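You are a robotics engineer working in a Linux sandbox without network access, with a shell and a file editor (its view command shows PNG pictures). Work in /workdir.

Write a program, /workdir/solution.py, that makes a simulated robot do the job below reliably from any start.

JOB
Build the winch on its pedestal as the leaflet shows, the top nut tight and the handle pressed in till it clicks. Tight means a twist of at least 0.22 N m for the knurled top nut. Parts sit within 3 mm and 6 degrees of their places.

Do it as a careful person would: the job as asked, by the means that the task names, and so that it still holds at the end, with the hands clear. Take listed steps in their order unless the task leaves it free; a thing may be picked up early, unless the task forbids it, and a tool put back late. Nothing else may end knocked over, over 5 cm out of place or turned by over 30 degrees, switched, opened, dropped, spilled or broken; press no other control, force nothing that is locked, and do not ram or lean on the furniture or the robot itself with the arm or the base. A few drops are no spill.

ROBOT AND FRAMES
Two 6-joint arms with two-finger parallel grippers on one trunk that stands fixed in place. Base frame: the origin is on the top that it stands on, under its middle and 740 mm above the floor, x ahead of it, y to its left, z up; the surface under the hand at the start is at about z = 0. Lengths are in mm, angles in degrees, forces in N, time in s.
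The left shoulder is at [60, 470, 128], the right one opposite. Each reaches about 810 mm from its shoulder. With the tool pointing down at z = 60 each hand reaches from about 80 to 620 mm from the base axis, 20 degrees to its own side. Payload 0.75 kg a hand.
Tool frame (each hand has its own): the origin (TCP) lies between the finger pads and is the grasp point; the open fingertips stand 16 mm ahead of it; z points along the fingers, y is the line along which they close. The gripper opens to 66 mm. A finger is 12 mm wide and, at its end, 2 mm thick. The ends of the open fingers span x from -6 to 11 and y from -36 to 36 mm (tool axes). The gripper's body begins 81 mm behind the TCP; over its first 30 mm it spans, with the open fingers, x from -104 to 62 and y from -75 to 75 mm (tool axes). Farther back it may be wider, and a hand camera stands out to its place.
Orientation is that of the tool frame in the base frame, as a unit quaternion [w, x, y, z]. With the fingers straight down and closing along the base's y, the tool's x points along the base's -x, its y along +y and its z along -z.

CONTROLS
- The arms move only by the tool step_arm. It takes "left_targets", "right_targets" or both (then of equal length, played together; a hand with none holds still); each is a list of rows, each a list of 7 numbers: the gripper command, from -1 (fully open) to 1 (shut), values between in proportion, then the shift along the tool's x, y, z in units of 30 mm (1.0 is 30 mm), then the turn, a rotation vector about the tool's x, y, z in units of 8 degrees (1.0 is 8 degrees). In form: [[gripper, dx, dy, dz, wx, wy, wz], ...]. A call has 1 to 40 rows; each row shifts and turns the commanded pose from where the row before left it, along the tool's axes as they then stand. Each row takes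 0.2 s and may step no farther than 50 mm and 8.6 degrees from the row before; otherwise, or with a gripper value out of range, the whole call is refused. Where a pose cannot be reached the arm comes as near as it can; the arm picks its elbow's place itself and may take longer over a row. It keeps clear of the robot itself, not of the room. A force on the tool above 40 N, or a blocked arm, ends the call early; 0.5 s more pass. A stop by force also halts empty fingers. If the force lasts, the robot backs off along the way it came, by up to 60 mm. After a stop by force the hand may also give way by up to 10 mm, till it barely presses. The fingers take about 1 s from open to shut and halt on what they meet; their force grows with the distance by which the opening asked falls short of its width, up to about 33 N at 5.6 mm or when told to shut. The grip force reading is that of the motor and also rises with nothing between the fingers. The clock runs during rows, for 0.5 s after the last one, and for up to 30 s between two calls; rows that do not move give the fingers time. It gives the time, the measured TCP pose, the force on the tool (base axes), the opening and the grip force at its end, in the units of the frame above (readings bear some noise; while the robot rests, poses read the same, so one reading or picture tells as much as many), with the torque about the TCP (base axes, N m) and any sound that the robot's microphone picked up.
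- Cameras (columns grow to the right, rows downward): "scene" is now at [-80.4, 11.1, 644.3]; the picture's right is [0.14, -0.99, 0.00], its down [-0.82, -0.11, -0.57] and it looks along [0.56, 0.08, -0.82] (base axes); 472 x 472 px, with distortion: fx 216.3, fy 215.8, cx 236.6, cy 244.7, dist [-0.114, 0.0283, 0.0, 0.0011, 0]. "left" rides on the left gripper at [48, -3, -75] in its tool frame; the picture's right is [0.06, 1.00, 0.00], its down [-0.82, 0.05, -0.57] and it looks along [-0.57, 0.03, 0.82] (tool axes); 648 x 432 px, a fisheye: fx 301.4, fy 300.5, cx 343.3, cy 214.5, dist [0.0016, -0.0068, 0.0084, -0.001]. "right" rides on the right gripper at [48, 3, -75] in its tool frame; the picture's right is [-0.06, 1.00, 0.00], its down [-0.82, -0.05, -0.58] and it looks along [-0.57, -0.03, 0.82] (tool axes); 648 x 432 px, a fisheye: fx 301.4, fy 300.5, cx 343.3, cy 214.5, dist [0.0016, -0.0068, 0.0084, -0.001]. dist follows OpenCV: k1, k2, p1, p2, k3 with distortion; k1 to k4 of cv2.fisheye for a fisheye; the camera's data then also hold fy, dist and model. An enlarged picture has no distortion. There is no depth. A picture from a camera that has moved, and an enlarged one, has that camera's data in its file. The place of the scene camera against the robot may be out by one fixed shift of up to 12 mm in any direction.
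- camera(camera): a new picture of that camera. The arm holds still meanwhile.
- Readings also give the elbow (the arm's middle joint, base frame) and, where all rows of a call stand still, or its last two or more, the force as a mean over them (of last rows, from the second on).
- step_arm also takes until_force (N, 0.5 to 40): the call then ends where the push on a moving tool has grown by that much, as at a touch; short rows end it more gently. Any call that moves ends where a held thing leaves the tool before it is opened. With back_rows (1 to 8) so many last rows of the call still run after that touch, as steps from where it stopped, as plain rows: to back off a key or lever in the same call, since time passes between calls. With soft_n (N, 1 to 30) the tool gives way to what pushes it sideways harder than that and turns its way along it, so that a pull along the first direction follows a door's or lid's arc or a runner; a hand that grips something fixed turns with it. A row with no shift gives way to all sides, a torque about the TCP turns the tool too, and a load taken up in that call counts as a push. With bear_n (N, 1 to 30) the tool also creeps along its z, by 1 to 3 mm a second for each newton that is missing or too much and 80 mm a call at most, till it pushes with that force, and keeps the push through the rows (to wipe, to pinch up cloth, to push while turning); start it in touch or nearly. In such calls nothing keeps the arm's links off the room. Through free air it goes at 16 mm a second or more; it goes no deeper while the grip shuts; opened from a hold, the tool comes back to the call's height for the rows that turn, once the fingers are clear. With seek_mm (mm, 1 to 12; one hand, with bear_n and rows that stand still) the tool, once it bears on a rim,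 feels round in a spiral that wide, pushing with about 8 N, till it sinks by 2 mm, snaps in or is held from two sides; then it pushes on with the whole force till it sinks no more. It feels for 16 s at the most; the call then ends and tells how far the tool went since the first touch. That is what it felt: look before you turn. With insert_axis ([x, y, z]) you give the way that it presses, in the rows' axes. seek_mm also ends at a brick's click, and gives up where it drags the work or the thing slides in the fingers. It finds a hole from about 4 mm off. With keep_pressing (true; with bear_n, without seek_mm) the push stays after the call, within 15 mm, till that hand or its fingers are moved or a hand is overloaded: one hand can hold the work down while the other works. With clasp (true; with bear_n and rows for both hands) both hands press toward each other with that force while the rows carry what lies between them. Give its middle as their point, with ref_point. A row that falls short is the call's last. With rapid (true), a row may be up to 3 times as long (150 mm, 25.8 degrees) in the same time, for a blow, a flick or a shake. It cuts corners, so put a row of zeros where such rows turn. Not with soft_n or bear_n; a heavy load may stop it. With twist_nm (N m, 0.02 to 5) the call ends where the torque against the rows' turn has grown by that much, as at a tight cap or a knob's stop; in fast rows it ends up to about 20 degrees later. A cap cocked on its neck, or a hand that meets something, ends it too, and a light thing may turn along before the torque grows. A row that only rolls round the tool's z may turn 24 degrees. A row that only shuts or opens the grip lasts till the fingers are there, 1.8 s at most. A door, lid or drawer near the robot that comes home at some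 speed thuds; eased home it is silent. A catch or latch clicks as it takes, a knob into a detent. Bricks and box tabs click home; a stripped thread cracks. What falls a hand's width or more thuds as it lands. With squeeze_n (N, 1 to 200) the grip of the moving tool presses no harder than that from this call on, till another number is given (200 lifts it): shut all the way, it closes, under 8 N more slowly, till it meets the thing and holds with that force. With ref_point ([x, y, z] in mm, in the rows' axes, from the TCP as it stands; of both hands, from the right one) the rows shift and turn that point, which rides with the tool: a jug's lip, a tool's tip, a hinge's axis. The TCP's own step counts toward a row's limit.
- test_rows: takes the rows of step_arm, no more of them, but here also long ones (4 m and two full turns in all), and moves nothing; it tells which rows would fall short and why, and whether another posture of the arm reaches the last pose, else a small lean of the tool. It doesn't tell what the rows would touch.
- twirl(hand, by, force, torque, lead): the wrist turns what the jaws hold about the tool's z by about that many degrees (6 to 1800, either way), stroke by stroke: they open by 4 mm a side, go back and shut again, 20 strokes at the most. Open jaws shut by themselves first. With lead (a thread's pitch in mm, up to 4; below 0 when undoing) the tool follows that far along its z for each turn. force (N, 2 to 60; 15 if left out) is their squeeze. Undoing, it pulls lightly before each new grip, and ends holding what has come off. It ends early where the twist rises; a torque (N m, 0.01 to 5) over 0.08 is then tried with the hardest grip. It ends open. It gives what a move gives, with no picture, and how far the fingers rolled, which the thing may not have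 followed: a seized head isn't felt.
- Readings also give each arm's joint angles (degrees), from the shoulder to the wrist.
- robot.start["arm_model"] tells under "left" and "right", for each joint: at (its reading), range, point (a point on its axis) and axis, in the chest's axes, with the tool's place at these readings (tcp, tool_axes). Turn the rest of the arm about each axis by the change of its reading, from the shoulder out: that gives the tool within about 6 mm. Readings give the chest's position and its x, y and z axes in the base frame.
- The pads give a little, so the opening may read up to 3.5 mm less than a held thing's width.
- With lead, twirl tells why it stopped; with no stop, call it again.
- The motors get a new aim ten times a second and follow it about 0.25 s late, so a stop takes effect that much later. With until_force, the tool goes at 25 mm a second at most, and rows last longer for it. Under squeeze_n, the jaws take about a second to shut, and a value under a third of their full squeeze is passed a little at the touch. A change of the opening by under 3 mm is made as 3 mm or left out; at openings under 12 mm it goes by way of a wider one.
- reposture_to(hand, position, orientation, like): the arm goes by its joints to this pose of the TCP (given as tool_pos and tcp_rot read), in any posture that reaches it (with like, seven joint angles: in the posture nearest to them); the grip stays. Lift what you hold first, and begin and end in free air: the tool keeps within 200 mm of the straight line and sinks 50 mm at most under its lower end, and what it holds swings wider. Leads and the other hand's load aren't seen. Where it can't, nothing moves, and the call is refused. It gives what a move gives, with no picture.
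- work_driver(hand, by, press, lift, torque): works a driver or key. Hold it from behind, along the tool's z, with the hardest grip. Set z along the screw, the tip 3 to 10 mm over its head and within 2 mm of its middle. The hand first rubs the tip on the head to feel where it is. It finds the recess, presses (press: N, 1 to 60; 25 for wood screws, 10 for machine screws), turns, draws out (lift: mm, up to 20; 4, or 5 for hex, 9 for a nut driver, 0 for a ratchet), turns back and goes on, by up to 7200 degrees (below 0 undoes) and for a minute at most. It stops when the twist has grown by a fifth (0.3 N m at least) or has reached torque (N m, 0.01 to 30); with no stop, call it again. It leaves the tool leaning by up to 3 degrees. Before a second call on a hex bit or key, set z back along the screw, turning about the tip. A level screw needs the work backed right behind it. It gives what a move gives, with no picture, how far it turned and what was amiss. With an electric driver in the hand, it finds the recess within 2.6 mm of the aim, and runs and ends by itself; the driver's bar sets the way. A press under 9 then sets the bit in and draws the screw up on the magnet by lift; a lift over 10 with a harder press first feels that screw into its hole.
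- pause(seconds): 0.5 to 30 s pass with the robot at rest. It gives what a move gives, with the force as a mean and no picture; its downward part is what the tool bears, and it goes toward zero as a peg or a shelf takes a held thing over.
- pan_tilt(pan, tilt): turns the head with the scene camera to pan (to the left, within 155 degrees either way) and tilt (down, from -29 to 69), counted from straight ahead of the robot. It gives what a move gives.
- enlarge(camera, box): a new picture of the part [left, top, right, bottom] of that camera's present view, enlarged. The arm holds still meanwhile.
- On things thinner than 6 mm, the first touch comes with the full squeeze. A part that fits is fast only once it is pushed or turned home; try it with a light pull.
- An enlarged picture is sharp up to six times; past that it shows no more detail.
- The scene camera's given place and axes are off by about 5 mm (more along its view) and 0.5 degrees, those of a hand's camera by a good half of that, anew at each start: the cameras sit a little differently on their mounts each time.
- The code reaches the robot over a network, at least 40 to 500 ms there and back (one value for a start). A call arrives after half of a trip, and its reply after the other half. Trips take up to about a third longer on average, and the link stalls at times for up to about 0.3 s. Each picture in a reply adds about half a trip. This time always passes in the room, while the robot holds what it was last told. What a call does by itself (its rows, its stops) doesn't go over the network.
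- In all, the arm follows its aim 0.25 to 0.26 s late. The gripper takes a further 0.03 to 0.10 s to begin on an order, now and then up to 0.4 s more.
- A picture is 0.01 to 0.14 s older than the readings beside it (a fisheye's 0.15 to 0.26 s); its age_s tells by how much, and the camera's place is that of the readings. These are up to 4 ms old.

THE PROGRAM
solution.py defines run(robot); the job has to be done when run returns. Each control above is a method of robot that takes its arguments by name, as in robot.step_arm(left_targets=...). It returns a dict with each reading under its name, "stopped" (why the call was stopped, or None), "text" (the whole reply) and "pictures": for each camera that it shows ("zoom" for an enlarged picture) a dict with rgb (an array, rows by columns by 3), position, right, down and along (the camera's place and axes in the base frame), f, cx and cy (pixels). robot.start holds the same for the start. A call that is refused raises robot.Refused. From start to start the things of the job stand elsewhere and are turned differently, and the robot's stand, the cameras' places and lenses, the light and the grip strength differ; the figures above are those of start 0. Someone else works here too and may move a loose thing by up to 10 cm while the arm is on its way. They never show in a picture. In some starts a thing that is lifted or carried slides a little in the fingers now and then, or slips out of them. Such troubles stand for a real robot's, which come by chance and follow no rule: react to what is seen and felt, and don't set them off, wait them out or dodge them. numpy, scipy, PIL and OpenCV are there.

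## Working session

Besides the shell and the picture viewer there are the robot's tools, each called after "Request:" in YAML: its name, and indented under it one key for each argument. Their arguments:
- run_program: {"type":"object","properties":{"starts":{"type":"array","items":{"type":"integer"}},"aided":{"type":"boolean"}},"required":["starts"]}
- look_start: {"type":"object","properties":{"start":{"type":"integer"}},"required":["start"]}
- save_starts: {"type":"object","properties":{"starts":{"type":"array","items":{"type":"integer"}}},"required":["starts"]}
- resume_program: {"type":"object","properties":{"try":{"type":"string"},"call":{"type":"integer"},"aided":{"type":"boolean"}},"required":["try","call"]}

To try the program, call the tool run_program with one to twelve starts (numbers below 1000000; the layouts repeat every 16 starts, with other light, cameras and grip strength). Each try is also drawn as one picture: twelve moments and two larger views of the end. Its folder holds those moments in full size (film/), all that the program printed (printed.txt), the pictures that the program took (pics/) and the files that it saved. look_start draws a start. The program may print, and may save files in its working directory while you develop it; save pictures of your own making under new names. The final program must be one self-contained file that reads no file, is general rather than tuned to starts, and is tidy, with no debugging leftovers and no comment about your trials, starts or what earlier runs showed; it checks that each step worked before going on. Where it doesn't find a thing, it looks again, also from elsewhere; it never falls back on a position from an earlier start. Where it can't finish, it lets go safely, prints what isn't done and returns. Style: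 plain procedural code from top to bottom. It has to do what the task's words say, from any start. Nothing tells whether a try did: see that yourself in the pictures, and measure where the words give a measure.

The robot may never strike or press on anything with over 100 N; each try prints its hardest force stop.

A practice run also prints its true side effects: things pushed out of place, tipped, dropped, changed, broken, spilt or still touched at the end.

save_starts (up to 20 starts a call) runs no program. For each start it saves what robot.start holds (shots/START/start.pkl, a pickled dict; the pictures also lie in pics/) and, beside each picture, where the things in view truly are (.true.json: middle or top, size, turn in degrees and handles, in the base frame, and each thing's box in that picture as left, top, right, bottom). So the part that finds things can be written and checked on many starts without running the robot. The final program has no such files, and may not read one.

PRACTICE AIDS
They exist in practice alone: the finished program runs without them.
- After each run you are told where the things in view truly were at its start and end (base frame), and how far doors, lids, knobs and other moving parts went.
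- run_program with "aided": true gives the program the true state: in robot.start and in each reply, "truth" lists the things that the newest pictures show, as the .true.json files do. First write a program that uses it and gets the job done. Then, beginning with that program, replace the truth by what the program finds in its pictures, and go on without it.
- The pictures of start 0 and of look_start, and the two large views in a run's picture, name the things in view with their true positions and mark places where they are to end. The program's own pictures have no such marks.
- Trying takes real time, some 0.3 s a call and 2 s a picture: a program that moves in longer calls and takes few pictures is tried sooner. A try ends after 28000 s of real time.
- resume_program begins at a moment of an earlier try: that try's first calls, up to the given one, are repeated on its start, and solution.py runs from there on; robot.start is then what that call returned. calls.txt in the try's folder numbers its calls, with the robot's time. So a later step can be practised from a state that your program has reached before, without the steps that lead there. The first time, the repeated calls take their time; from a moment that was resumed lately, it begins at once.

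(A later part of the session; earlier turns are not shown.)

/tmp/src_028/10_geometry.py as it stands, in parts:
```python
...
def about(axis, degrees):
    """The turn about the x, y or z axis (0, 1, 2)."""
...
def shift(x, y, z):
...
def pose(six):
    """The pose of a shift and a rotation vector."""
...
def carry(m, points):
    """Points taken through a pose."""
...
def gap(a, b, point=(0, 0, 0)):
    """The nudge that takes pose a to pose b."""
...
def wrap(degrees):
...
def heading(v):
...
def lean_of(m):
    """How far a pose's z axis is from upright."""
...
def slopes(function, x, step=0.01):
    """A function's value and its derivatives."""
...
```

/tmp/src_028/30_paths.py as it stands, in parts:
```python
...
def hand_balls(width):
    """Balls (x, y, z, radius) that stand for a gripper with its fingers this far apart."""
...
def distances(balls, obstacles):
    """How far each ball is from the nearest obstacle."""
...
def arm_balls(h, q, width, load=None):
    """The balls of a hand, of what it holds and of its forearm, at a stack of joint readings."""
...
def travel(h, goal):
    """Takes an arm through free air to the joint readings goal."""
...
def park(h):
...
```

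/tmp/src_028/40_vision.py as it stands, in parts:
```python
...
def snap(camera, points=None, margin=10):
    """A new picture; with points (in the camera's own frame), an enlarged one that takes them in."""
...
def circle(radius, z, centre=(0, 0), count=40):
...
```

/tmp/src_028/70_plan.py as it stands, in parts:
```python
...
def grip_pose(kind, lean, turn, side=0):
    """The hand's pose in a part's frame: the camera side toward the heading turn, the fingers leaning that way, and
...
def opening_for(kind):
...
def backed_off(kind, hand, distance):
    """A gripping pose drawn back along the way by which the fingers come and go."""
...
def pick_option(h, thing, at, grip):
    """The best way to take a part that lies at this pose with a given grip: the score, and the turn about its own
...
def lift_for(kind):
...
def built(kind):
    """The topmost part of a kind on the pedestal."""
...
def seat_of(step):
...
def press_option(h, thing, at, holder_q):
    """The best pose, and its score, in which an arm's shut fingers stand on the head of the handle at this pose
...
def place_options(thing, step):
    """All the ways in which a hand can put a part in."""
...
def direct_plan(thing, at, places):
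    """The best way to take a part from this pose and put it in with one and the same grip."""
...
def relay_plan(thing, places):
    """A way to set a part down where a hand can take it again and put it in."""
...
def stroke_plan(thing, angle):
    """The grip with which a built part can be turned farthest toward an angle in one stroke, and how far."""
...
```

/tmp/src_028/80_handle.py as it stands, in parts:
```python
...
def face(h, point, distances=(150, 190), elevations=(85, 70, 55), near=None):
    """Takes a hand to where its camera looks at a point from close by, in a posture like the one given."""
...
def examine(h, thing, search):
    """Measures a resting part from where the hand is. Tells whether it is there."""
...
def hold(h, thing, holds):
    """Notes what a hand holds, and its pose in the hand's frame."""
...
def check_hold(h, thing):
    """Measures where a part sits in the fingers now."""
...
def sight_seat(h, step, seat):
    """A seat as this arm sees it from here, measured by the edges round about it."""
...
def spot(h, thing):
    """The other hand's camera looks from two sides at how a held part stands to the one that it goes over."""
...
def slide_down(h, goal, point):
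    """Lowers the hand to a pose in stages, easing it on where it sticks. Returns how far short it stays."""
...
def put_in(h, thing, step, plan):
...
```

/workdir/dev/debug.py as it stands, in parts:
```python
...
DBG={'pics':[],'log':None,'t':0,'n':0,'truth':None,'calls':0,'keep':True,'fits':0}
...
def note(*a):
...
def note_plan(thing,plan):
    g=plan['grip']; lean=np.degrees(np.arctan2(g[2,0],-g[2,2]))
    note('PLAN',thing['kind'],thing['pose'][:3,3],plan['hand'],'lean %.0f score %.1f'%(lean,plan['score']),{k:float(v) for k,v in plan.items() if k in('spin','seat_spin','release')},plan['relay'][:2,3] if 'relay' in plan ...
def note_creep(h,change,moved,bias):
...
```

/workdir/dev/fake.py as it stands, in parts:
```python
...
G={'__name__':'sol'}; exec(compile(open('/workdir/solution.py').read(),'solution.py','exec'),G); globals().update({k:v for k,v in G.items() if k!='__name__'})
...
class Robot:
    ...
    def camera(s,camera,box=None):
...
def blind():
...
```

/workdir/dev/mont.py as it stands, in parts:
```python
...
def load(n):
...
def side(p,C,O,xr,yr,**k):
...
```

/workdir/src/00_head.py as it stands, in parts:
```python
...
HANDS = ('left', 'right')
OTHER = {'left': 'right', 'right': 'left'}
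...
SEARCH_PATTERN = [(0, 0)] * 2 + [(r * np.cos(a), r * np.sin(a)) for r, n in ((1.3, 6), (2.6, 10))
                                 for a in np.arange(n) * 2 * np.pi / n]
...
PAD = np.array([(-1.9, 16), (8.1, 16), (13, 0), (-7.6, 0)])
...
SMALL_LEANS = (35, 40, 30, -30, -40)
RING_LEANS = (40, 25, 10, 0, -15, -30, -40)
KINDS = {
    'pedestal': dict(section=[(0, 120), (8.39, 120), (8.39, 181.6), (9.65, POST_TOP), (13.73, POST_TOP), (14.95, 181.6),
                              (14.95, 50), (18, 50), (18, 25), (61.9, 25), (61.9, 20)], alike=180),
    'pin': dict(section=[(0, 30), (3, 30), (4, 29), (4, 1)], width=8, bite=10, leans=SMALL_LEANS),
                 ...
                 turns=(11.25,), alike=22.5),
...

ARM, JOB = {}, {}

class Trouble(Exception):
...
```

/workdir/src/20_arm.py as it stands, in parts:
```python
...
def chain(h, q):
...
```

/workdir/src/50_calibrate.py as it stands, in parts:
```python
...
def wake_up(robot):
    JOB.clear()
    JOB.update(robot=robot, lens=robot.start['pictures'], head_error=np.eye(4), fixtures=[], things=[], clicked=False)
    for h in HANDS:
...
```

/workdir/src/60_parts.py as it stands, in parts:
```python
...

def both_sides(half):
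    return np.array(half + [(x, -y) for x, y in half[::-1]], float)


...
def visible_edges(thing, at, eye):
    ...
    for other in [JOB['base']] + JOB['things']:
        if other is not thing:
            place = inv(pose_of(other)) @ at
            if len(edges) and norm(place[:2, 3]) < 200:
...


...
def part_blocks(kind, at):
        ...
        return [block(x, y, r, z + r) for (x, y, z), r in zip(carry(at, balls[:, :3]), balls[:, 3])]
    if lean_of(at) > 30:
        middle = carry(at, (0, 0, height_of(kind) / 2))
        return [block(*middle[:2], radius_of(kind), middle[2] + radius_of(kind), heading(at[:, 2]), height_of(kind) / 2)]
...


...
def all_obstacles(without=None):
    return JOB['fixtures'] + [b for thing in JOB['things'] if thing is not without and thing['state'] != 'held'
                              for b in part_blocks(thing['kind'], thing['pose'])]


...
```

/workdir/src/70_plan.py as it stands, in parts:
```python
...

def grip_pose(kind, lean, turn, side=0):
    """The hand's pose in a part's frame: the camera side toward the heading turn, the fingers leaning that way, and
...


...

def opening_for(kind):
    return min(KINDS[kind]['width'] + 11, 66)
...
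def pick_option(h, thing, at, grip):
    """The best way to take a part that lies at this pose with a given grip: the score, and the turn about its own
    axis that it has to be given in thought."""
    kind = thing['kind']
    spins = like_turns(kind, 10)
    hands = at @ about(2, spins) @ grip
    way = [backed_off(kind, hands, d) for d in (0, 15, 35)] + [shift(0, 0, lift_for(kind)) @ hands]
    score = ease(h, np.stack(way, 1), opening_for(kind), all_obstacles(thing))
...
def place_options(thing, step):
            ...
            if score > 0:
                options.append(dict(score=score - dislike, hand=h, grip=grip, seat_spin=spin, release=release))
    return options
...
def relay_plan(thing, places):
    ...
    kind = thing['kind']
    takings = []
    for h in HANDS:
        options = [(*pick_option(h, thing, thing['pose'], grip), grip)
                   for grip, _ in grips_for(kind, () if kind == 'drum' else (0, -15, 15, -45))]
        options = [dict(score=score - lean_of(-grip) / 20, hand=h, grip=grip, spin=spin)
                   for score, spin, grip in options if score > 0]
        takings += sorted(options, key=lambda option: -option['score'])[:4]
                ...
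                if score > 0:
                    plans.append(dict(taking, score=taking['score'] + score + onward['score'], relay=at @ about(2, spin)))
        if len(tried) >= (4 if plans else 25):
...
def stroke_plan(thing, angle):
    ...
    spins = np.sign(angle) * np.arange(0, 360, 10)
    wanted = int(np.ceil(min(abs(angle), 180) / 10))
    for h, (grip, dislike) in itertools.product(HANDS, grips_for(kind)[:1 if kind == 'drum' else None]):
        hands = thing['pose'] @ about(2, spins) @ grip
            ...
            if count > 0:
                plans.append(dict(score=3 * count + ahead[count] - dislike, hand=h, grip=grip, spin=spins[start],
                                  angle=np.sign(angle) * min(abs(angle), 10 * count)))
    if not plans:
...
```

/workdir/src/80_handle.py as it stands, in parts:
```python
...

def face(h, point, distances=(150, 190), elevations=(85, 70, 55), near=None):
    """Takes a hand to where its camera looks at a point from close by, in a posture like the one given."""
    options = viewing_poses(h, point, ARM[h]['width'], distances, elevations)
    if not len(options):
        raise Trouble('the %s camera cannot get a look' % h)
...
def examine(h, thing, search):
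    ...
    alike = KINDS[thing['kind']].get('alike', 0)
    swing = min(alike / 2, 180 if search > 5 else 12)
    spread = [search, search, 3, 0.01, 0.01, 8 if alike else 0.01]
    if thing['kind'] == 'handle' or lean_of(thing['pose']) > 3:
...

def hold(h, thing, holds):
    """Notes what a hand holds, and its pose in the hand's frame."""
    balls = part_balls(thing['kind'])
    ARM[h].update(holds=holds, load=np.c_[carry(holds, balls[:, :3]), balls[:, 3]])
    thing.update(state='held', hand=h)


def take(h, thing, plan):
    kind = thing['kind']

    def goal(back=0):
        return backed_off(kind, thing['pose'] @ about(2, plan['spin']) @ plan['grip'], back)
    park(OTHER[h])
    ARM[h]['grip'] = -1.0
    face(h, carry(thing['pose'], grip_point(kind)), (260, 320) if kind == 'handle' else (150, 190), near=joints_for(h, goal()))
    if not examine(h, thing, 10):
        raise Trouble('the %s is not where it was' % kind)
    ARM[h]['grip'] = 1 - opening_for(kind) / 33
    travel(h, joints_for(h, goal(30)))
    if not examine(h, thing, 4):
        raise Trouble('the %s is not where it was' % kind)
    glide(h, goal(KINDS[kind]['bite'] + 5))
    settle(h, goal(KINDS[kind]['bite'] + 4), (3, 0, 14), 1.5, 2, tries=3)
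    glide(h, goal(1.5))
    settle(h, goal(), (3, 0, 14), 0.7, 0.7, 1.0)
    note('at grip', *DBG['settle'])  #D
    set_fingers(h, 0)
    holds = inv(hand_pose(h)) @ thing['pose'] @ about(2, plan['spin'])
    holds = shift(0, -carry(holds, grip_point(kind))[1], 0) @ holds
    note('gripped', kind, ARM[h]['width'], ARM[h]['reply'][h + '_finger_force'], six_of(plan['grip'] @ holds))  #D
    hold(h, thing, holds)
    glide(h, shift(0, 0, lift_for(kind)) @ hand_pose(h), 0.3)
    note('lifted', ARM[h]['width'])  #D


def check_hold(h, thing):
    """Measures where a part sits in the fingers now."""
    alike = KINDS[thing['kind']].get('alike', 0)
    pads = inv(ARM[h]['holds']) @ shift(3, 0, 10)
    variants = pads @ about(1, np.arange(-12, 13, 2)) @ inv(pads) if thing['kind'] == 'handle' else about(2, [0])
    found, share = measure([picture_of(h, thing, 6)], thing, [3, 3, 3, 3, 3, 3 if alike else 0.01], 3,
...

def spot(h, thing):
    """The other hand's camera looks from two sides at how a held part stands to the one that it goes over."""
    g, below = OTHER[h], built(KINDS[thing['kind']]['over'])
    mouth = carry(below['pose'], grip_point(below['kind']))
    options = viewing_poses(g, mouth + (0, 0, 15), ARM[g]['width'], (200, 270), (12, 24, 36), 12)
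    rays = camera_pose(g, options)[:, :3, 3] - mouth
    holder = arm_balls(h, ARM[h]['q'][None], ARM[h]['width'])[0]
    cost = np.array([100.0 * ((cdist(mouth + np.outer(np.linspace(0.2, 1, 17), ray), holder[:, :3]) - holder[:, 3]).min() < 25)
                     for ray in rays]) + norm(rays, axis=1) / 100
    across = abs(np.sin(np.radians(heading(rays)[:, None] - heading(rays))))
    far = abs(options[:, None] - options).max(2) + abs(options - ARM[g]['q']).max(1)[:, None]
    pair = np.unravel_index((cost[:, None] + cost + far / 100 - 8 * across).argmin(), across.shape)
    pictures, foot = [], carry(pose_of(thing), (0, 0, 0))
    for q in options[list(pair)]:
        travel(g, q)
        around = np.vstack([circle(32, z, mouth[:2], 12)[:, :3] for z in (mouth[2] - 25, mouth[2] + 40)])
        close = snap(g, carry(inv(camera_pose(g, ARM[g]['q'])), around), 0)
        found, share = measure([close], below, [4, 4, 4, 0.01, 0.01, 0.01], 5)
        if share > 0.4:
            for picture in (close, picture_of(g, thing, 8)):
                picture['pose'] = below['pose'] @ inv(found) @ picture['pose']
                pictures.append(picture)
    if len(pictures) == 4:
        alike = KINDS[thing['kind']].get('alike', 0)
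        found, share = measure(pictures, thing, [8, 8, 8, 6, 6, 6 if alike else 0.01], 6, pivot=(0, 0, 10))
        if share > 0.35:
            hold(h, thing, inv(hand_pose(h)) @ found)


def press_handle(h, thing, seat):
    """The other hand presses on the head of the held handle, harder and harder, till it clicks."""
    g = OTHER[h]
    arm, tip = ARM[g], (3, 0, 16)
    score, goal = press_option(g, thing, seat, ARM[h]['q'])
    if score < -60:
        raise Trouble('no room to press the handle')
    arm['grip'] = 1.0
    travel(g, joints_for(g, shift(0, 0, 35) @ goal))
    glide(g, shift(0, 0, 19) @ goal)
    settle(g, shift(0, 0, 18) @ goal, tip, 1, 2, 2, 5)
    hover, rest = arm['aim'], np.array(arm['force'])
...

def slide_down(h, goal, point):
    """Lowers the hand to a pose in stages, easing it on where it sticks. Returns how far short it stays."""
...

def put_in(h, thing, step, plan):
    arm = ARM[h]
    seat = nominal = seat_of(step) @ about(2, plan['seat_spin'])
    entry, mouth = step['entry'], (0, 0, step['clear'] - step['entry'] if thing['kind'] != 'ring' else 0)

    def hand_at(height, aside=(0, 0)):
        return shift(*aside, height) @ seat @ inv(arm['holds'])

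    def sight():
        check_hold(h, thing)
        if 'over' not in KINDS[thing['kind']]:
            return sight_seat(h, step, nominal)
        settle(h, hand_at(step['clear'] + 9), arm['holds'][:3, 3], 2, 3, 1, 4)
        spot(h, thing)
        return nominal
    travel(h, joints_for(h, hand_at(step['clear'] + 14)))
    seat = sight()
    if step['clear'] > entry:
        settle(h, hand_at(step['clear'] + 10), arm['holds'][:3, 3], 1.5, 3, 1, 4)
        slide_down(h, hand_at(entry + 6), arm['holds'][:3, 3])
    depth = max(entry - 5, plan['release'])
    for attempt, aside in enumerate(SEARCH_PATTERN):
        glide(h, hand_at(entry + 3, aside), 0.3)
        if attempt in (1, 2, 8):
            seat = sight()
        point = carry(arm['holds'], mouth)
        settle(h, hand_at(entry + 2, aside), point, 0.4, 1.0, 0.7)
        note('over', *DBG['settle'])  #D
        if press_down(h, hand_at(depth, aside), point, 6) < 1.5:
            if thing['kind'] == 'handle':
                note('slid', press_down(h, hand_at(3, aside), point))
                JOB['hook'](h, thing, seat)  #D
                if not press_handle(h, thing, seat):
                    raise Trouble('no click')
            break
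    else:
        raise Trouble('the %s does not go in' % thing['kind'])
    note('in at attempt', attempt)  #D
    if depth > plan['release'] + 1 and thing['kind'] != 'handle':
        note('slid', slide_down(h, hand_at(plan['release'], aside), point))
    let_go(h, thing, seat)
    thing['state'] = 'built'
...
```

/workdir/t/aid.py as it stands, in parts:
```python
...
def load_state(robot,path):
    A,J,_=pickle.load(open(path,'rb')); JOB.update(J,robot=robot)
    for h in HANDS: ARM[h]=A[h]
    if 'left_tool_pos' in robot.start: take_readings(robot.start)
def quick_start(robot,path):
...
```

```bash
cd /workdir && python - <<'EOF'
def sub(f,a,b,n=1):
    s=open(f).read(); assert s.count(a)>=1,(f,a); open(f,'w').write(s.replace(a,b) if n==0 else s.replace(a,b,n))
f='src/70_plan.py'
s=open(f).read(); i=s.index('def grip_pose'); j=s.index('def opening_for')
s=s[:i]+'''def grip_pose(kind, lean, turn, side=0, beyond=99):
    """The hand's pose in a part's frame: the camera side toward the heading turn, the fingers leaning that way, and
    the middle of as much pad as reaches over the part on the part's axis, unless their ends may go only so far beyond
    that. The handle's bar may be taken from a side."""
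    hand = about(1, -lean) @ about(0, 180)
    if kind == 'drum':
        return about(2, turn) @ shift(0, 0, 59) @ hand @ shift(-3, 0, -7)
    u, v = (w.ravel() for w in np.meshgrid(np.linspace(0, 1, 21), np.linspace(0, 1, 33)))
    pad = np.c_[(1 - u) * (1 - v), u * (1 - v), u * v, (1 - u) * v] @ PAD
    pad = carry(hand, np.insert(pad, 1, 0, axis=1))
    lowest, bite = pad[:, 2].min(), KINDS[kind]['bite']
    middle = np.average(pad[:, 0], weights=(pad[:, 2] < lowest + bite) * (1 - v))
    excess = max((np.sign(lean) * (pad[:, 0] - middle)).max() - beyond, 0)
    top = shift(*grip_point(kind))
    if kind == 'handle':
        top = top @ about(1, -4.5) @ about(0, side) @ shift(0, 0, 6.5)
    return top @ about(2, turn) @ shift(-middle - np.sign(lean) * excess, 0, -bite - excess - lowest) @ hand


def grips_for(kind, leans=None, beyond=99):
    """The grips on a kind of part, each with how much less it is liked than the first."""
    leans = list(dict.fromkeys(leans or KINDS[kind]['leans']))
    grips = [(grip_pose(kind, lean, turn, side, beyond), 0.5 * leans.index(lean)) for lean in leans
             for turn in KINDS[kind].get('turns', (0,)) for side in ((0, 90, -90) if kind == 'handle' else (0,))]
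    if kind == 'handle':
        hand, knob = hand_balls(opening_for(kind)), part_balls(kind)[-6:]
        grips = [(grip, dislike) for grip, dislike in grips
                 if (cdist(knob[:, :3], carry(grip, hand[:, :3])) - hand[:, 3]).min() > 25]
    return grips


def shunned(h, grip):
    """How much less a grip is liked for having failed at this step."""
    return 6 * sum(h == plan['hand'] and np.allclose(grip, plan['grip']) for plan in JOB['tried'])


'''+s[j:]
open(f,'w').write(s)
sub(f,'''the score, and the turn about its own
    axis that it has to be given in thought."""
    kind = thing['kind']
    spins = like_turns(kind, 10)
    hands = at @ about(2, spins) @ grip
''','''the score, and the turn into a like
    pose that the part has to be given in thought."""
    kind = thing['kind']
    spins = about(2, like_turns(kind, 10))
    if toppled(kind, at):
        spins = about(2, [0] if kind == 'pawl' else [0, 180])
        spins = np.vstack([spins] + [shift(0, 0, height_of(kind)) @ about(0, 180) @ spins] * (kind != 'spindle'))
    hands = at @ spins @ grip
''')
sub(f,"options.append(dict(score=score - dislike,","options.append(dict(score=score - dislike - shunned(h, grip),")
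sub(f,'''    takings = []
    for h in HANDS:
        options = [(*pick_option(h, thing, thing['pose'], grip), grip)
                   for grip, _ in grips_for(kind, () if kind == 'drum' else (0, -15, 15, -45))]
        options = [dict(score=score - lean_of(-grip) / 20, hand=h, grip=grip, spin=spin)
''','''    takings, grips = [], grips_for(kind, KINDS[kind]['leans'] + (0, -15, 15, -45) * (kind != 'drum'))
    if toppled(kind, thing['pose']):
        grips = grips_for(kind, TOPPLED_LEANS, carry(thing['pose'], grip_point(kind))[2] - 1.5)
    for h in HANDS:
        options = [(*pick_option(h, thing, thing['pose'], grip), grip) for grip, _ in grips]
        options = [dict(score=score - lean_of(-grip) / 20 - shunned(h, grip), hand=h, grip=grip, spin=spin)
''')
sub(f,"relay=at @ about(2, spin)))","relay=at @ spin))")
sub(f,"    wanted = int(np.ceil(min(abs(angle), 180) / 10))\n","    wanted = int(np.ceil(min(abs(angle), 130) / 10))\n")
sub(f,"score=3 * count + ahead[count] - dislike, hand=h, grip=grip, spin=spins[start],\n                                  angle=","score=3 * count + ahead[count] - dislike - shunned(h, grip), hand=h, grip=grip,\n                                  spin=about(2, spins[start]), angle=")
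f='src/00_head.py'
sub(f,"RING_LEANS =","TOPPLED_LEANS = (40, 45, -45, -50, -55)\nRING_LEANS =")
f='src/60_parts.py'
sub(f,"def both_sides","""def toppled(kind, at):
    return kind != 'handle' and lean_of(at) > 45


def both_sides""")
sub(f,"    if lean_of(at) > 30:\n","    if toppled(kind, at):\n")
sub(f,"""    return JOB['fixtures'] + [b for thing in JOB['things'] if thing is not without and thing['state'] != 'held'
""","""    return JOB['fixtures'] + [b for thing in JOB['things'] if thing is not without and thing['state'] in ('loose', 'built')
""")
sub(f,"        if other is not thing:\n","        if other is not thing and other['state'] != 'lost':\n")
sub('src/50_calibrate.py',"things=[], clicked=False)","things=[], tried=[],\n               clicked=False)")

f='src/80_handle.py'
s=open(f).read()
i=s.index('def hold(');j=s.index('def check_hold')
s=s[:i]+'''def hold(h, thing, holds):
    """Notes what a hand holds, and its pose in the hand's frame."""
    balls = part_balls(thing['kind'])
    ARM[h].update(thing=thing, holds=holds, load=np.c_[carry(holds, balls[:, :3]), balls[:, 3]],
                  weight=KINDS[thing['kind']].get('weight', 0.05))
    thing.update(state='held', hand=h)


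def part_with(h, at, state):
    """Notes that a hand no longer holds its part, and where that is."""
    ARM[h]['thing'].update(pose=at, state=state)
    ARM[h].update(thing=None, load=None, weight=0, bias=np.zeros(6))


def open_up(h, kind):
    """Lets go and draws the hand back."""
    set_fingers(h, min(KINDS[kind]['width'] + 9, 66))
    glide(h, backed_off(kind, hand_pose(h), 30), 0.3)


def expect(h, thing, search):
    if not examine(h, thing, search) and thing['state'] == 'loose':
        thing['state'] = 'lost'
        raise Trouble('the %s is not where it was' % thing['kind'])


def grasp(h, thing, plan):
    """Shuts a hand on a resting part."""
    kind = thing['kind']

    def goal(back=0):
        return backed_off(kind, thing['pose'] @ plan['spin'] @ plan['grip'], back)
    ARM[h]['grip'] = 1 - opening_for(kind) / 33
    travel(h, joints_for(h, goal(30)))
    expect(h, thing, 4)
    glide(h, goal(KINDS[kind]['bite'] + 5))
    settle(h, goal(KINDS[kind]['bite'] + 4), (3, 0, 14), 1.5, 2, tries=3)
    glide(h, goal(1.5))
    settle(h, goal(), (3, 0, 14), 0.7, 0.7, 1.0)
    note('at grip', *DBG['settle'])  #D
    set_fingers(h, 0)
    note('gripped', kind, ARM[h]['width'], ARM[h]['reply'][h + '_finger_force'], gap(goal(), hand_pose(h)))  #D
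    if not -4.5 < ARM[h]['width'] - KINDS[kind]['width'] < 3.5:
        open_up(h, kind)
        raise Trouble('the fingers did not shut well on the %s' % kind)


def take(h, thing, plan):
    kind = thing['kind']
    park(OTHER[h])
    face(h, carry(thing['pose'], grip_point(kind)), (260, 320) if kind == 'handle' else (150, 190),
         near=joints_for(h, thing['pose'] @ plan['spin'] @ plan['grip']))
    expect(h, thing, 10)
    grasp(h, thing, plan)
    thing['pose'] = thing['pose'] @ plan['spin']
    holds = inv(hand_pose(h)) @ thing['pose']
    hold(h, thing, shift(0, -carry(holds, grip_point(kind))[1], 0) @ holds)
    glide(h, shift(0, 0, lift_for(kind)) @ hand_pose(h), 0.3)


'''+s[j:]
i=s.index('def spot(');j=s.index('def slide_down')
s=s[:i]+'''def spot(h, thing):
    """The other hand's camera looks from two sides at how a held part stands to the one that it goes over."""
    g, kind = OTHER[h], thing['kind']
    below = built(KINDS[kind]['over'])
    mouth = carry(below['pose'], grip_point(below['kind']))
    top = carry(pose_of(thing), (0, 0, height_of(kind)))[2]
    around = np.vstack([circle(radius_of(kind) + 16, z, mouth[:2], 12)[:, :3] for z in (mouth[2] - 25, top + 6)])
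    set_fingers(g, 66)
    options = viewing_poses(g, around.mean(0), 66, np.array((150, 220)) + (top - mouth[2]) / 2, (8, 18, 28, 38), 12)
    rays = camera_pose(g, options)[:, :3, 3] - mouth
    holder = arm_balls(h, ARM[h]['q'][None], ARM[h]['width'])[0]
    cost = np.array([100.0 * ((cdist(mouth + np.outer(np.linspace(0.2, 1, 17), ray), holder[:, :3]) - holder[:, 3]).min() < 25)
                     for ray in rays]) + norm(rays, axis=1) / 100 + rays[:, 2] / 100
    across = abs(np.sin(np.radians(heading(rays)[:, None] - heading(rays))))
    far = abs(options[:, None] - options).max(2) + abs(options - ARM[g]['q']).max(1)[:, None]
    pictures = []
    for k in np.unravel_index((cost[:, None] + cost + far / 100 - 8 * across).argmin(), across.shape) if len(rays) else ():
        travel(g, options[k])
        picture = snap(g, carry(inv(camera_pose(g, ARM[g]['q'])), around), 0)
        found, share = measure([picture], below, [4, 4, 4, 0.01, 0.01, 0.01], 5)
        if share > 0.4:
            picture['pose'] = below['pose'] @ inv(found) @ picture['pose']
            pictures.append(picture)
    if pictures:
        found, share = measure(pictures, thing, [4, 4, 4, 2, 3, 2 if 'alike' in KINDS[kind] else 0.01], 8)
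        if share > 0.4:
            hold(h, thing, inv(hand_pose(h)) @ found)


def press_handle(h, thing, seat):
    """The other hand presses on the head of the held handle, harder and harder. Tells whether it clicked."""
    g = OTHER[h]
    arm, tip = ARM[g], (3, 0, 16)
    score, goal = press_option(g, thing, seat, ARM[h]['q'])
    if score < -60:
        raise Trouble('no room to press the handle')
    set_fingers(g, 0)
    travel(g, joints_for(g, shift(0, 0, 35) @ goal))
    glide(g, shift(0, 0, 19) @ goal)
    settle(g, shift(0, 0, 18) @ goal, tip, 1, 2, 2, 5)
    hover, rest, JOB['clicked'] = arm['aim'], arm['force'][2], False
    for depth in range(4, 110, 4):
        stopped = play(g, [solve_chain(g, shift(0, 0, -depth) @ chain(g, hover)[2])] * 2)
        note('  push', depth, gap(goal, hand_pose(g), tip)[:3], arm['force'], ARM[h]['force'], gap(seat, pose_of(thing))[:3])  #D
        on_rim = gap(goal, hand_pose(g), tip)[2] > 7
        if stopped or JOB['clicked'] or arm['force'][2] - rest > (20 if on_rim else 42):
            break
    play(g, spaced(g, [arm['aim'], hover], 0.3) + [hover] * 2)
    glide(g, shift(0, 0, 45) @ goal)
    return JOB['clicked']


def press_down(h, goal, point, tries=4):
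    """Lowers the hand toward a pose, pushing no more than lightly. Returns how far short it stays."""
    arm = ARM[h]
    free = arm['bias']
    rate = slopes(lambda q: carry(hand_pose(h, q), point), arm['q'])[1]
    for attempt in range(tries):
        short = gap(goal, hand_pose(h), point)[2]
        if short < 0.8:
            break
        creep(h, shift(0, 0, max(short - 3, 0)) @ goal, point, np.array([0.5, 0.5, 0.7, 0.8, 0.8, 0.8]))
        wound = rate @ (arm['bias'] - free)
        arm['bias'] = free + (arm['bias'] - free) * min(1, 2.5 / (norm(wound) + 1e-9))
        note('  press', gap(goal, hand_pose(h), point), wound, ARM[h]['force'])  #D
    short = gap(goal, hand_pose(h), point)[2]
    if short > 1.5:
        arm['bias'] = free
    return short


'''+s[j:]
i=s.index('def put_in(')
s=s[:i]+'''def put_in(h, thing, step, plan):
    """Brings a held part over its seat, looks, and lowers it; where it does not enter, it tries round about."""
    arm, kind = ARM[h], thing['kind']
    seat = nominal = seat_of(step) @ about(2, plan['seat_spin'])
    entry, mouth = step['entry'], (0, 0, step['clear'] - step['entry'] if kind != 'ring' else 0)

    def hand_at(height, aside=(0, 0)):
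        return shift(*aside, height) @ seat @ inv(arm['holds'])
    travel(h, joints_for(h, hand_at(step['clear'] + 14)))
    depth = max(entry - 5, plan['release']) if kind != 'handle' else 0
    for attempt, aside in enumerate(SEARCH_PATTERN if kind != 'handle' else SEARCH_PATTERN[:1] * 4):
        if attempt in (0, 1, 2, 8) or kind == 'handle':
            if attempt:
                glide(h, hand_at(step['clear'] + 12), 0.3)
            check_hold(h, thing)
            if 'over' in KINDS[kind]:
                settle(h, hand_at(step['clear'] + 9), arm['holds'][:3, 3], 2, 3, 1, 4)
                spot(h, thing)
            else:
                seat = sight_seat(h, step, nominal)
            if step['clear'] > entry:
                settle(h, hand_at(step['clear'] + 10), arm['holds'][:3, 3], 1.5, 3, 1, 4)
                slide_down(h, hand_at(entry + 6), arm['holds'][:3, 3])
        glide(h, hand_at(entry + 4, aside), 0.3)
        point = carry(arm['holds'], mouth)
        settle(h, hand_at(entry + 2.5, aside), point, 0.4, 1.2, 0.7)
        note('over', *DBG['settle'])  #D
        if press_down(h, hand_at(depth, aside), point, 6 + 4 * (kind == 'handle')) < 1.5 or kind == 'handle':
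            if kind != 'handle' or press_handle(h, thing, seat):
                break
    else:
        glide(h, hand_at(step['clear'] + 14), 0.3)
        raise Trouble('the %s does not go in' % kind)
    note('in at attempt', attempt)  #D
    if depth > plan['release'] + 1:
        note('slid', slide_down(h, hand_at(plan['release'], aside), point))  #D
    part_with(h, nominal, 'built')
    thing['step'] = step
    open_up(h, kind)


def set_down(h, at):
    """Sets what a hand holds down at a resting pose."""
    arm, thing = ARM[h], ARM[h]['thing']
    travel(h, joints_for(h, shift(0, 0, lift_for(thing['kind'])) @ at @ inv(arm['holds'])))
    check_hold(h, thing)
    goal, foot = at @ inv(arm['holds']), arm['holds'][:3, 3]
    glide(h, shift(0, 0, 7 + 2 * at[2, 3]) @ goal, 0.3)
    settle(h, shift(0, 0, 5 + 2 * at[2, 3]) @ goal, foot, 1.5, 1.5, 1, 5)
    slide_down(h, shift(0, 0, -1) @ goal, foot)
    part_with(h, shift(*(pose_of(thing) - at)[:2, 3], 0) @ at, 'loose')
    open_up(h, thing['kind'])


# ---------------------------------------------------------------- checking and turning built parts

def turn_in_thought(thing, angle):
    """Notes that a built part, with what it carries, has turned about its axis."""
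    change = thing['pose'] @ about(2, angle) @ inv(thing['pose'])
    for other in JOB['things']:
        if other is thing or other['state'] == 'built' and other['step']['on'] == thing['kind']:
            other['pose'] = change @ other['pose']


def inspect(h, thing):
    """Tells whether a built part is on its seat, and notes how it is turned there."""
    kind, seat = thing['kind'], thing['pose']
    point, eyes = carry(seat, grip_point(kind)), []
    for attempt in range(4):
        if attempt or kind in ('drum', 'handle'):
            face(h, point, (260, 320) if kind == 'handle' else (170, 220), (75, 60, 45), unlike=eyes)
        eyes.append(camera_pose(h, ARM[h]['q'])[:3, 3])
        seen = examine(h, thing, 6 if kind == 'drum' else 4)
        off, thing['pose'] = gap(seat, thing['pose']), seat
        note('inspect', kind, seen, off)  #D
        if seen and norm(off[:3]) < 5:
            turn_in_thought(thing, off[5] * (kind in ('drum', 'feeder', 'handle')))
            return True
    return False


def stroke(thing, angle, lead=0, **options):
    """Grips a built part and turns it toward an angle, following a thread's lead. Returns the hand, how far it
    turned, and whether it was stopped."""
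    plan = stroke_plan(thing, angle)
    note_plan(thing, plan)  #D
    h, seat = plan['hand'], thing['pose']
    park(OTHER[h])
    try:
        grasp(h, thing, plan)
    except Trouble:
        JOB['tried'].append(plan)
        raise
    finally:
        axis, thing['pose'] = thing['pose'], seat
    start, angles = hand_pose(h), np.linspace(0, plan['angle'], 2 + int(abs(plan['angle']) / 5))[1:]
    way = shift(0, 0, lead * angles / 360) @ axis @ about(2, angles) @ inv(axis) @ start
    stopped = follow(h, joints_for(h, way), 0.5, 2, **options)
    turned = gap(start, hand_pose(h))[5]
    note('stroke', thing['kind'], plan['angle'], turned, stopped, ARM[h]['force'], ARM[h]['reply'][h + '_moment'])  #D
    turn_in_thought(thing, turned)
    open_up(h, thing['kind'])
    return h, turned, bool(stopped)


def turn_to(thing, wanted):
    """Turns a built part till its pictures show that it heads this way on the pedestal."""
    share = KINDS[thing['kind']]['alike'] / 360
    for attempt in range(8):
        angle = wrap((wanted - heading((inv(JOB['pedestal']) @ thing['pose'])[:, 0])) / share) * share
        if abs(angle) < 1.5 + 0.3 * attempt:
            return
        if not inspect(stroke(thing, angle)[0], thing):
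            raise Trouble('the %s is not seen on its seat' % thing['kind'])
    raise Trouble('the %s does not turn to its place' % thing['kind'])


def tighten(nut):
    """Screws the nut down, stroke by stroke, till the twist stops the hand and stops it again at once."""
    stops = 0
    for attempt in range(40):
        h, turned, stopped = stroke(nut, -40 if stops else -130, THREAD_LEAD, twist_nm=NUT_TWIST)
        height = max(nut['pose'][2, 3] + THREAD_LEAD * turned / 360, NUT_TIGHT)
        nut['pose'] = shift(0, 0, height - nut['pose'][2, 3]) @ nut['pose']
        stops = stops + 1 if stopped else 0
        if stops > 1 and abs(turned) < 20:
            nut['pose'] = shift(0, 0, NUT_TIGHT - height) @ nut['pose']
            if inspect(h, nut):
                return
    raise Trouble('the nut does not get tight')


# ---------------------------------------------------------------- the steps

def ways_in(thing, step):
    """The ways in which a hand can put a part in. The drum is turned if its pocket is out of reach."""
    places, carrier = place_options(thing, step), built(step['on'])
    for angle in [sign * size for size in range(20, 180, 15) for sign in (1, -1)] * (not places and step['on'] == 'drum'):
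        turn_in_thought(carrier, angle)
        best = max([place['score'] for place in place_options(thing, step)], default=0)
        turn_in_thought(carrier, -angle)
        if best > 6:
            turn_to(carrier, heading((inv(JOB['pedestal']) @ carrier['pose'])[:, 0]) + angle)
            return place_options(thing, step)
    return places


def fit_part(step):
    """Takes a part of the step's kind, by way of a better place if need be, and puts it on its seat."""
    kind = step['kind']
    for attempt in range(3):
        loose = [thing for thing in JOB['things'] if thing['kind'] == kind and thing['state'] == 'loose']
        if not loose:
            raise Trouble('no %s is to be seen' % kind)
        places = ways_in(loose[0], step)
        plans = [(direct_plan(thing, thing['pose'], places), thing) for thing in loose]
        if not any(plan for plan, _ in plans):
            plans = [(relay_plan(thing, places), thing) for thing in loose[:2]]
        if not any(plan for plan, _ in plans):
            raise Trouble('no way to bring the %s in' % kind)
        plan, thing = max((p for p in plans if p[0]), key=lambda p: p[0]['score'])
        note_plan(thing, plan)  #D
        h = plan['hand']
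        JOB['tried'].append(plan)
        take(h, thing, plan)
        if 'relay' in plan:
            set_down(h, plan['relay'])
            JOB['tried'].pop()
            continue
        put_in(h, thing, step, plan)
        if not inspect(h, thing):
            thing['state'] = 'lost'
            raise Trouble('the %s is not on its seat' % kind)
        return
    raise Trouble('no way to bring the %s in' % kind)
'''
s=s.replace("""        note('slid', slide_down(h, hand_at(plan['release'], aside), point))  #D
""","""        slide_down(h, hand_at(plan['release'], aside), point)
""")
s=s.replace('''def face(h, point, distances=(150, 190), elevations=(85, 70, 55), near=None):
    """Takes a hand to where its camera looks at a point from close by, in a posture like the one given."""
    options = viewing_poses(h, point, ARM[h]['width'], distances, elevations)
''','''def face(h, point, distances=(150, 190), elevations=(85, 70, 55), near=None, unlike=()):
    """Takes an open hand to where its camera looks at a point from close by, in a posture near the one given and
    from none of some places."""
    ARM[h]['grip'] = -1.0
    options = viewing_poses(h, point, 66, distances, elevations)
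    for eye in unlike:
        options = options[norm(camera_pose(h, options)[:, :3, 3] - eye, axis=1) > 0.5 * distances[0]]
''')
s=s.replace("""    swing = min(alike / 2, 180 if search > 5 else 12)
""","""    swing = min(alike / 2, 180 if search > 5 else 12)
""")
open(f,'w').write(s)
sub('src/00_head.py',"ARM, JOB =","THREAD_LEAD, NUT_TIGHT, NUT_TWIST = 2, 175, 0.35\n\nARM, JOB =")
s=open('dev/debug.py').read()
s=s.replace("if k in('spin','seat_spin','release')","if k in('angle','seat_spin','release')")
open('dev/debug.py','w').write(s)
s=open('t/aid.py').read()
s=s.replace("""    for h in HANDS: ARM[h]=A[h]
""","""    JOB.setdefault('tried',[])
    for h in HANDS: ARM[h]=dict(dict(thing=None,weight=0,bias=np.zeros(6)),**A[h])
    for t in JOB['things']: t.setdefault('step',dict(on='pedestal'))
""")
open('t/aid.py','w').write(s)
EOF
cat > t/m8.py <<'EOF'
def all_truth(robot,h,names):
    for t in robot.camera(camera=h)['truth']:
        if NAMES.get(t['name'],t['name']) in names: note('TRUTH',t['name'],np.array(t['centre'])-JOB['pedestal'][:3,3],t['yaw'],t['tilt'],t['foot_top_z'])
def run(robot):
    load_state(robot,'/workdir/runs/028_start2/state19.pkl'); DBG['verbose']=True
    try:
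        fit_part(STEPS[19]); DBG['verbose']=False
        for h in HANDS: all_truth(robot,h,['lock-in handle','spindle'])
        turn_to(built('handle'),-90)
    finally:
        for h in HANDS: all_truth(robot,h,['lock-in handle','spindle'])
    for h in HANDS: park(h)
EOF
cat > /tmp/r4.py <<'EOF'
exec(open('/workdir/dev/fake.py').read()); blind()
import time; t0=time.time()
st=pickle.load(open(sys.argv[1],'rb'))[0]
G['ARM'].update({h:dict(st[h],weight=0) for h in HANDS})
r=Robot(2,st)
old=G['press_handle']
G['press_handle']=lambda *a:old(*a) or True
try: run(r)
finally: print(r.calls,r.pics,r.rows,time.time()-t0); os.system('grep -E "PLAN|stroke|inspect" log.txt; tail -3 log.txt')
EOF
python build.py t/aid.py t/m8.py && timeout 300 python /tmp/r4.py /workdir/runs/028_start2/state19.pkl
```

```text
1790 lines
[   0    0 p0] PLAN handle [460. 140.   8.] left lean -4 score 40.9 {'seat_spin': -135.0, 'release': 2.0} 
[  96    1 p6] inspect handle True [0. 0. 0. 0. 0. 0.]
[  96    1 p6] PLAN handle [330. -50. 192.] right lean -130 score 31.2 {'angle': 70.0} 
[ 119    1 p7] stroke handle 70.0 70.0 None [0 0 0] [0, 0, 0]
[ 126    1 p8] inspect handle True [0. 0. 0. 0. 0. 0.]
[ 126    2 p8] PLAN handle [330. -50. 192.] right lean 20 score 33.2 {'angle': 65.00139852015269} 
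[ 140    2 p9] stroke handle 65.0 65.0 None [0 0 0] [0, 0, 0]
[ 145    2 p10] inspect handle True [ 0.  0.  0.  0.  0. -0.]
[ 135    2 p9] gripped handle 18.0 0 [ 0.1  -0.43  0.29 -0.23  0.13 -0.  ]
[ 140    2 p9] stroke handle 65.0 65.0 None [0 0 0] [0, 0, 0]
[ 145    2 p10] inspect handle True [ 0.  0.  0.  0.  0. -0.]
78 14 555 8.022065162658691
```

Request:
resume_program:
  try: "028_start2"
  call: 40
  aided: true

```text
start 2: the program crashed; ended at 317 s after 121 calls; force stops 0; side effects: st handle is still touched; picture: runs/030_start2/film.png
truly, at the start (base frame, mm): gear pin middle [319.0, -367.0, 15.0], turned 167.0 degrees; gear middle [540.0, -288.0, 6.0], turned -173.0 degrees; gear pin middle [545.0, 47.0, 15.0], turned -89.0 degrees; gear middle [507.0, -121.0, 6.0], turned -17.0 degrees; pawl middle [272.0, -248.0, 7.0], turned 91.0 degrees; pawl middle [344.0, -246.0, 7.0], turned 6.0 degrees; pawl middle [334.0, -152.0, 7.0], turned -161.0 degrees; pawl middle [250.0, -204.0, 7.0], turned -159.0 degrees; drum washer middle [445.0, -354.0, 15.0], turned -90.0 degrees; roller cage middle [441.0, 31.0, 12.0], turned -104.0 degrees; roller cage middle [139.0, -280.0, 12.0], turned -128.0 degrees; spacer middle [267.0, -442.0, 5.0], turned -159.0 degrees; drum middle [299.0, 147.0, 50.0], turned 152.0 degrees; deep jaw middle [610.0, 273.0, 17.0], turned 4.0 degrees; stripper ring middle [88.0, 103.0, 5.0], turned 174.0 degrees; flat jaw middle [146.0, 311.0, 8.0], turned 63.0 degrees
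truly, at the end (base frame, mm): gear middle [540.0, -288.0, 6.0], turned -173.0 degrees; gear pin middle [545.0, 47.0, 15.0], turned -89.0 degrees; gear middle [507.0, -121.0, 6.0], turned -17.0 degrees; pawl middle [334.0, -152.0, 7.0], turned -161.0 degrees; drum washer middle [445.0, -354.0, 15.0], turned -90.0 degrees; roller cage middle [441.0, 31.0, 12.0], turned -104.0 degrees; roller cage middle [139.0, -280.0, 12.0], turned -128.0 degrees; spacer middle [267.0, -442.0, 5.0], turned -159.0 degrees; drum middle [299.0, 147.0, 50.0], turned 152.0 degrees; deep jaw middle [610.0, 273.0, 17.0], turned 4.0 degrees; stripper ring middle [88.0, 103.0, 5.0], turned 174.0 degrees; flat jaw middle [146.0, 311.0, 8.0], turned 63.0 degrees; feeder arm middle [134.0, -49.0, 5.0], turned 173.0 degrees; spindle middle [330.0, -50.0, 145.0], turned -158.0 degrees; knurled top nut middle [317.0, 301.0, 6.0], turned -107.0 degrees; lock-in handle middle [262.0, 19.0, 269.0], turned 135.0 degrees
Traceback (most recent call last):
  File "solution.py", line 1784, in run
    fit_part(STEPS[19]); DBG['verbose']=False
    ~~~~~~~~^^^^^^^^^^^
  File "solution.py", line 1724, in fit_part
    put_in(h, thing, step, plan)
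    ~~~~~~^^^^^^^^^^^^^^^^^^^^^^
  File "solution.py", line 1578, in put_in
    glide(h, hand_at(entry + 4, aside), 0.3)
    ~~~~~^^^^^^^^^^^^^^^^^^^^^^^^^^^^^^^^^^^
  File "solution.py", line 337, in glide
    raise Trouble('the %s arm cannot reach' % h)
<run_path>.Trouble: the left arm cannot reach
```

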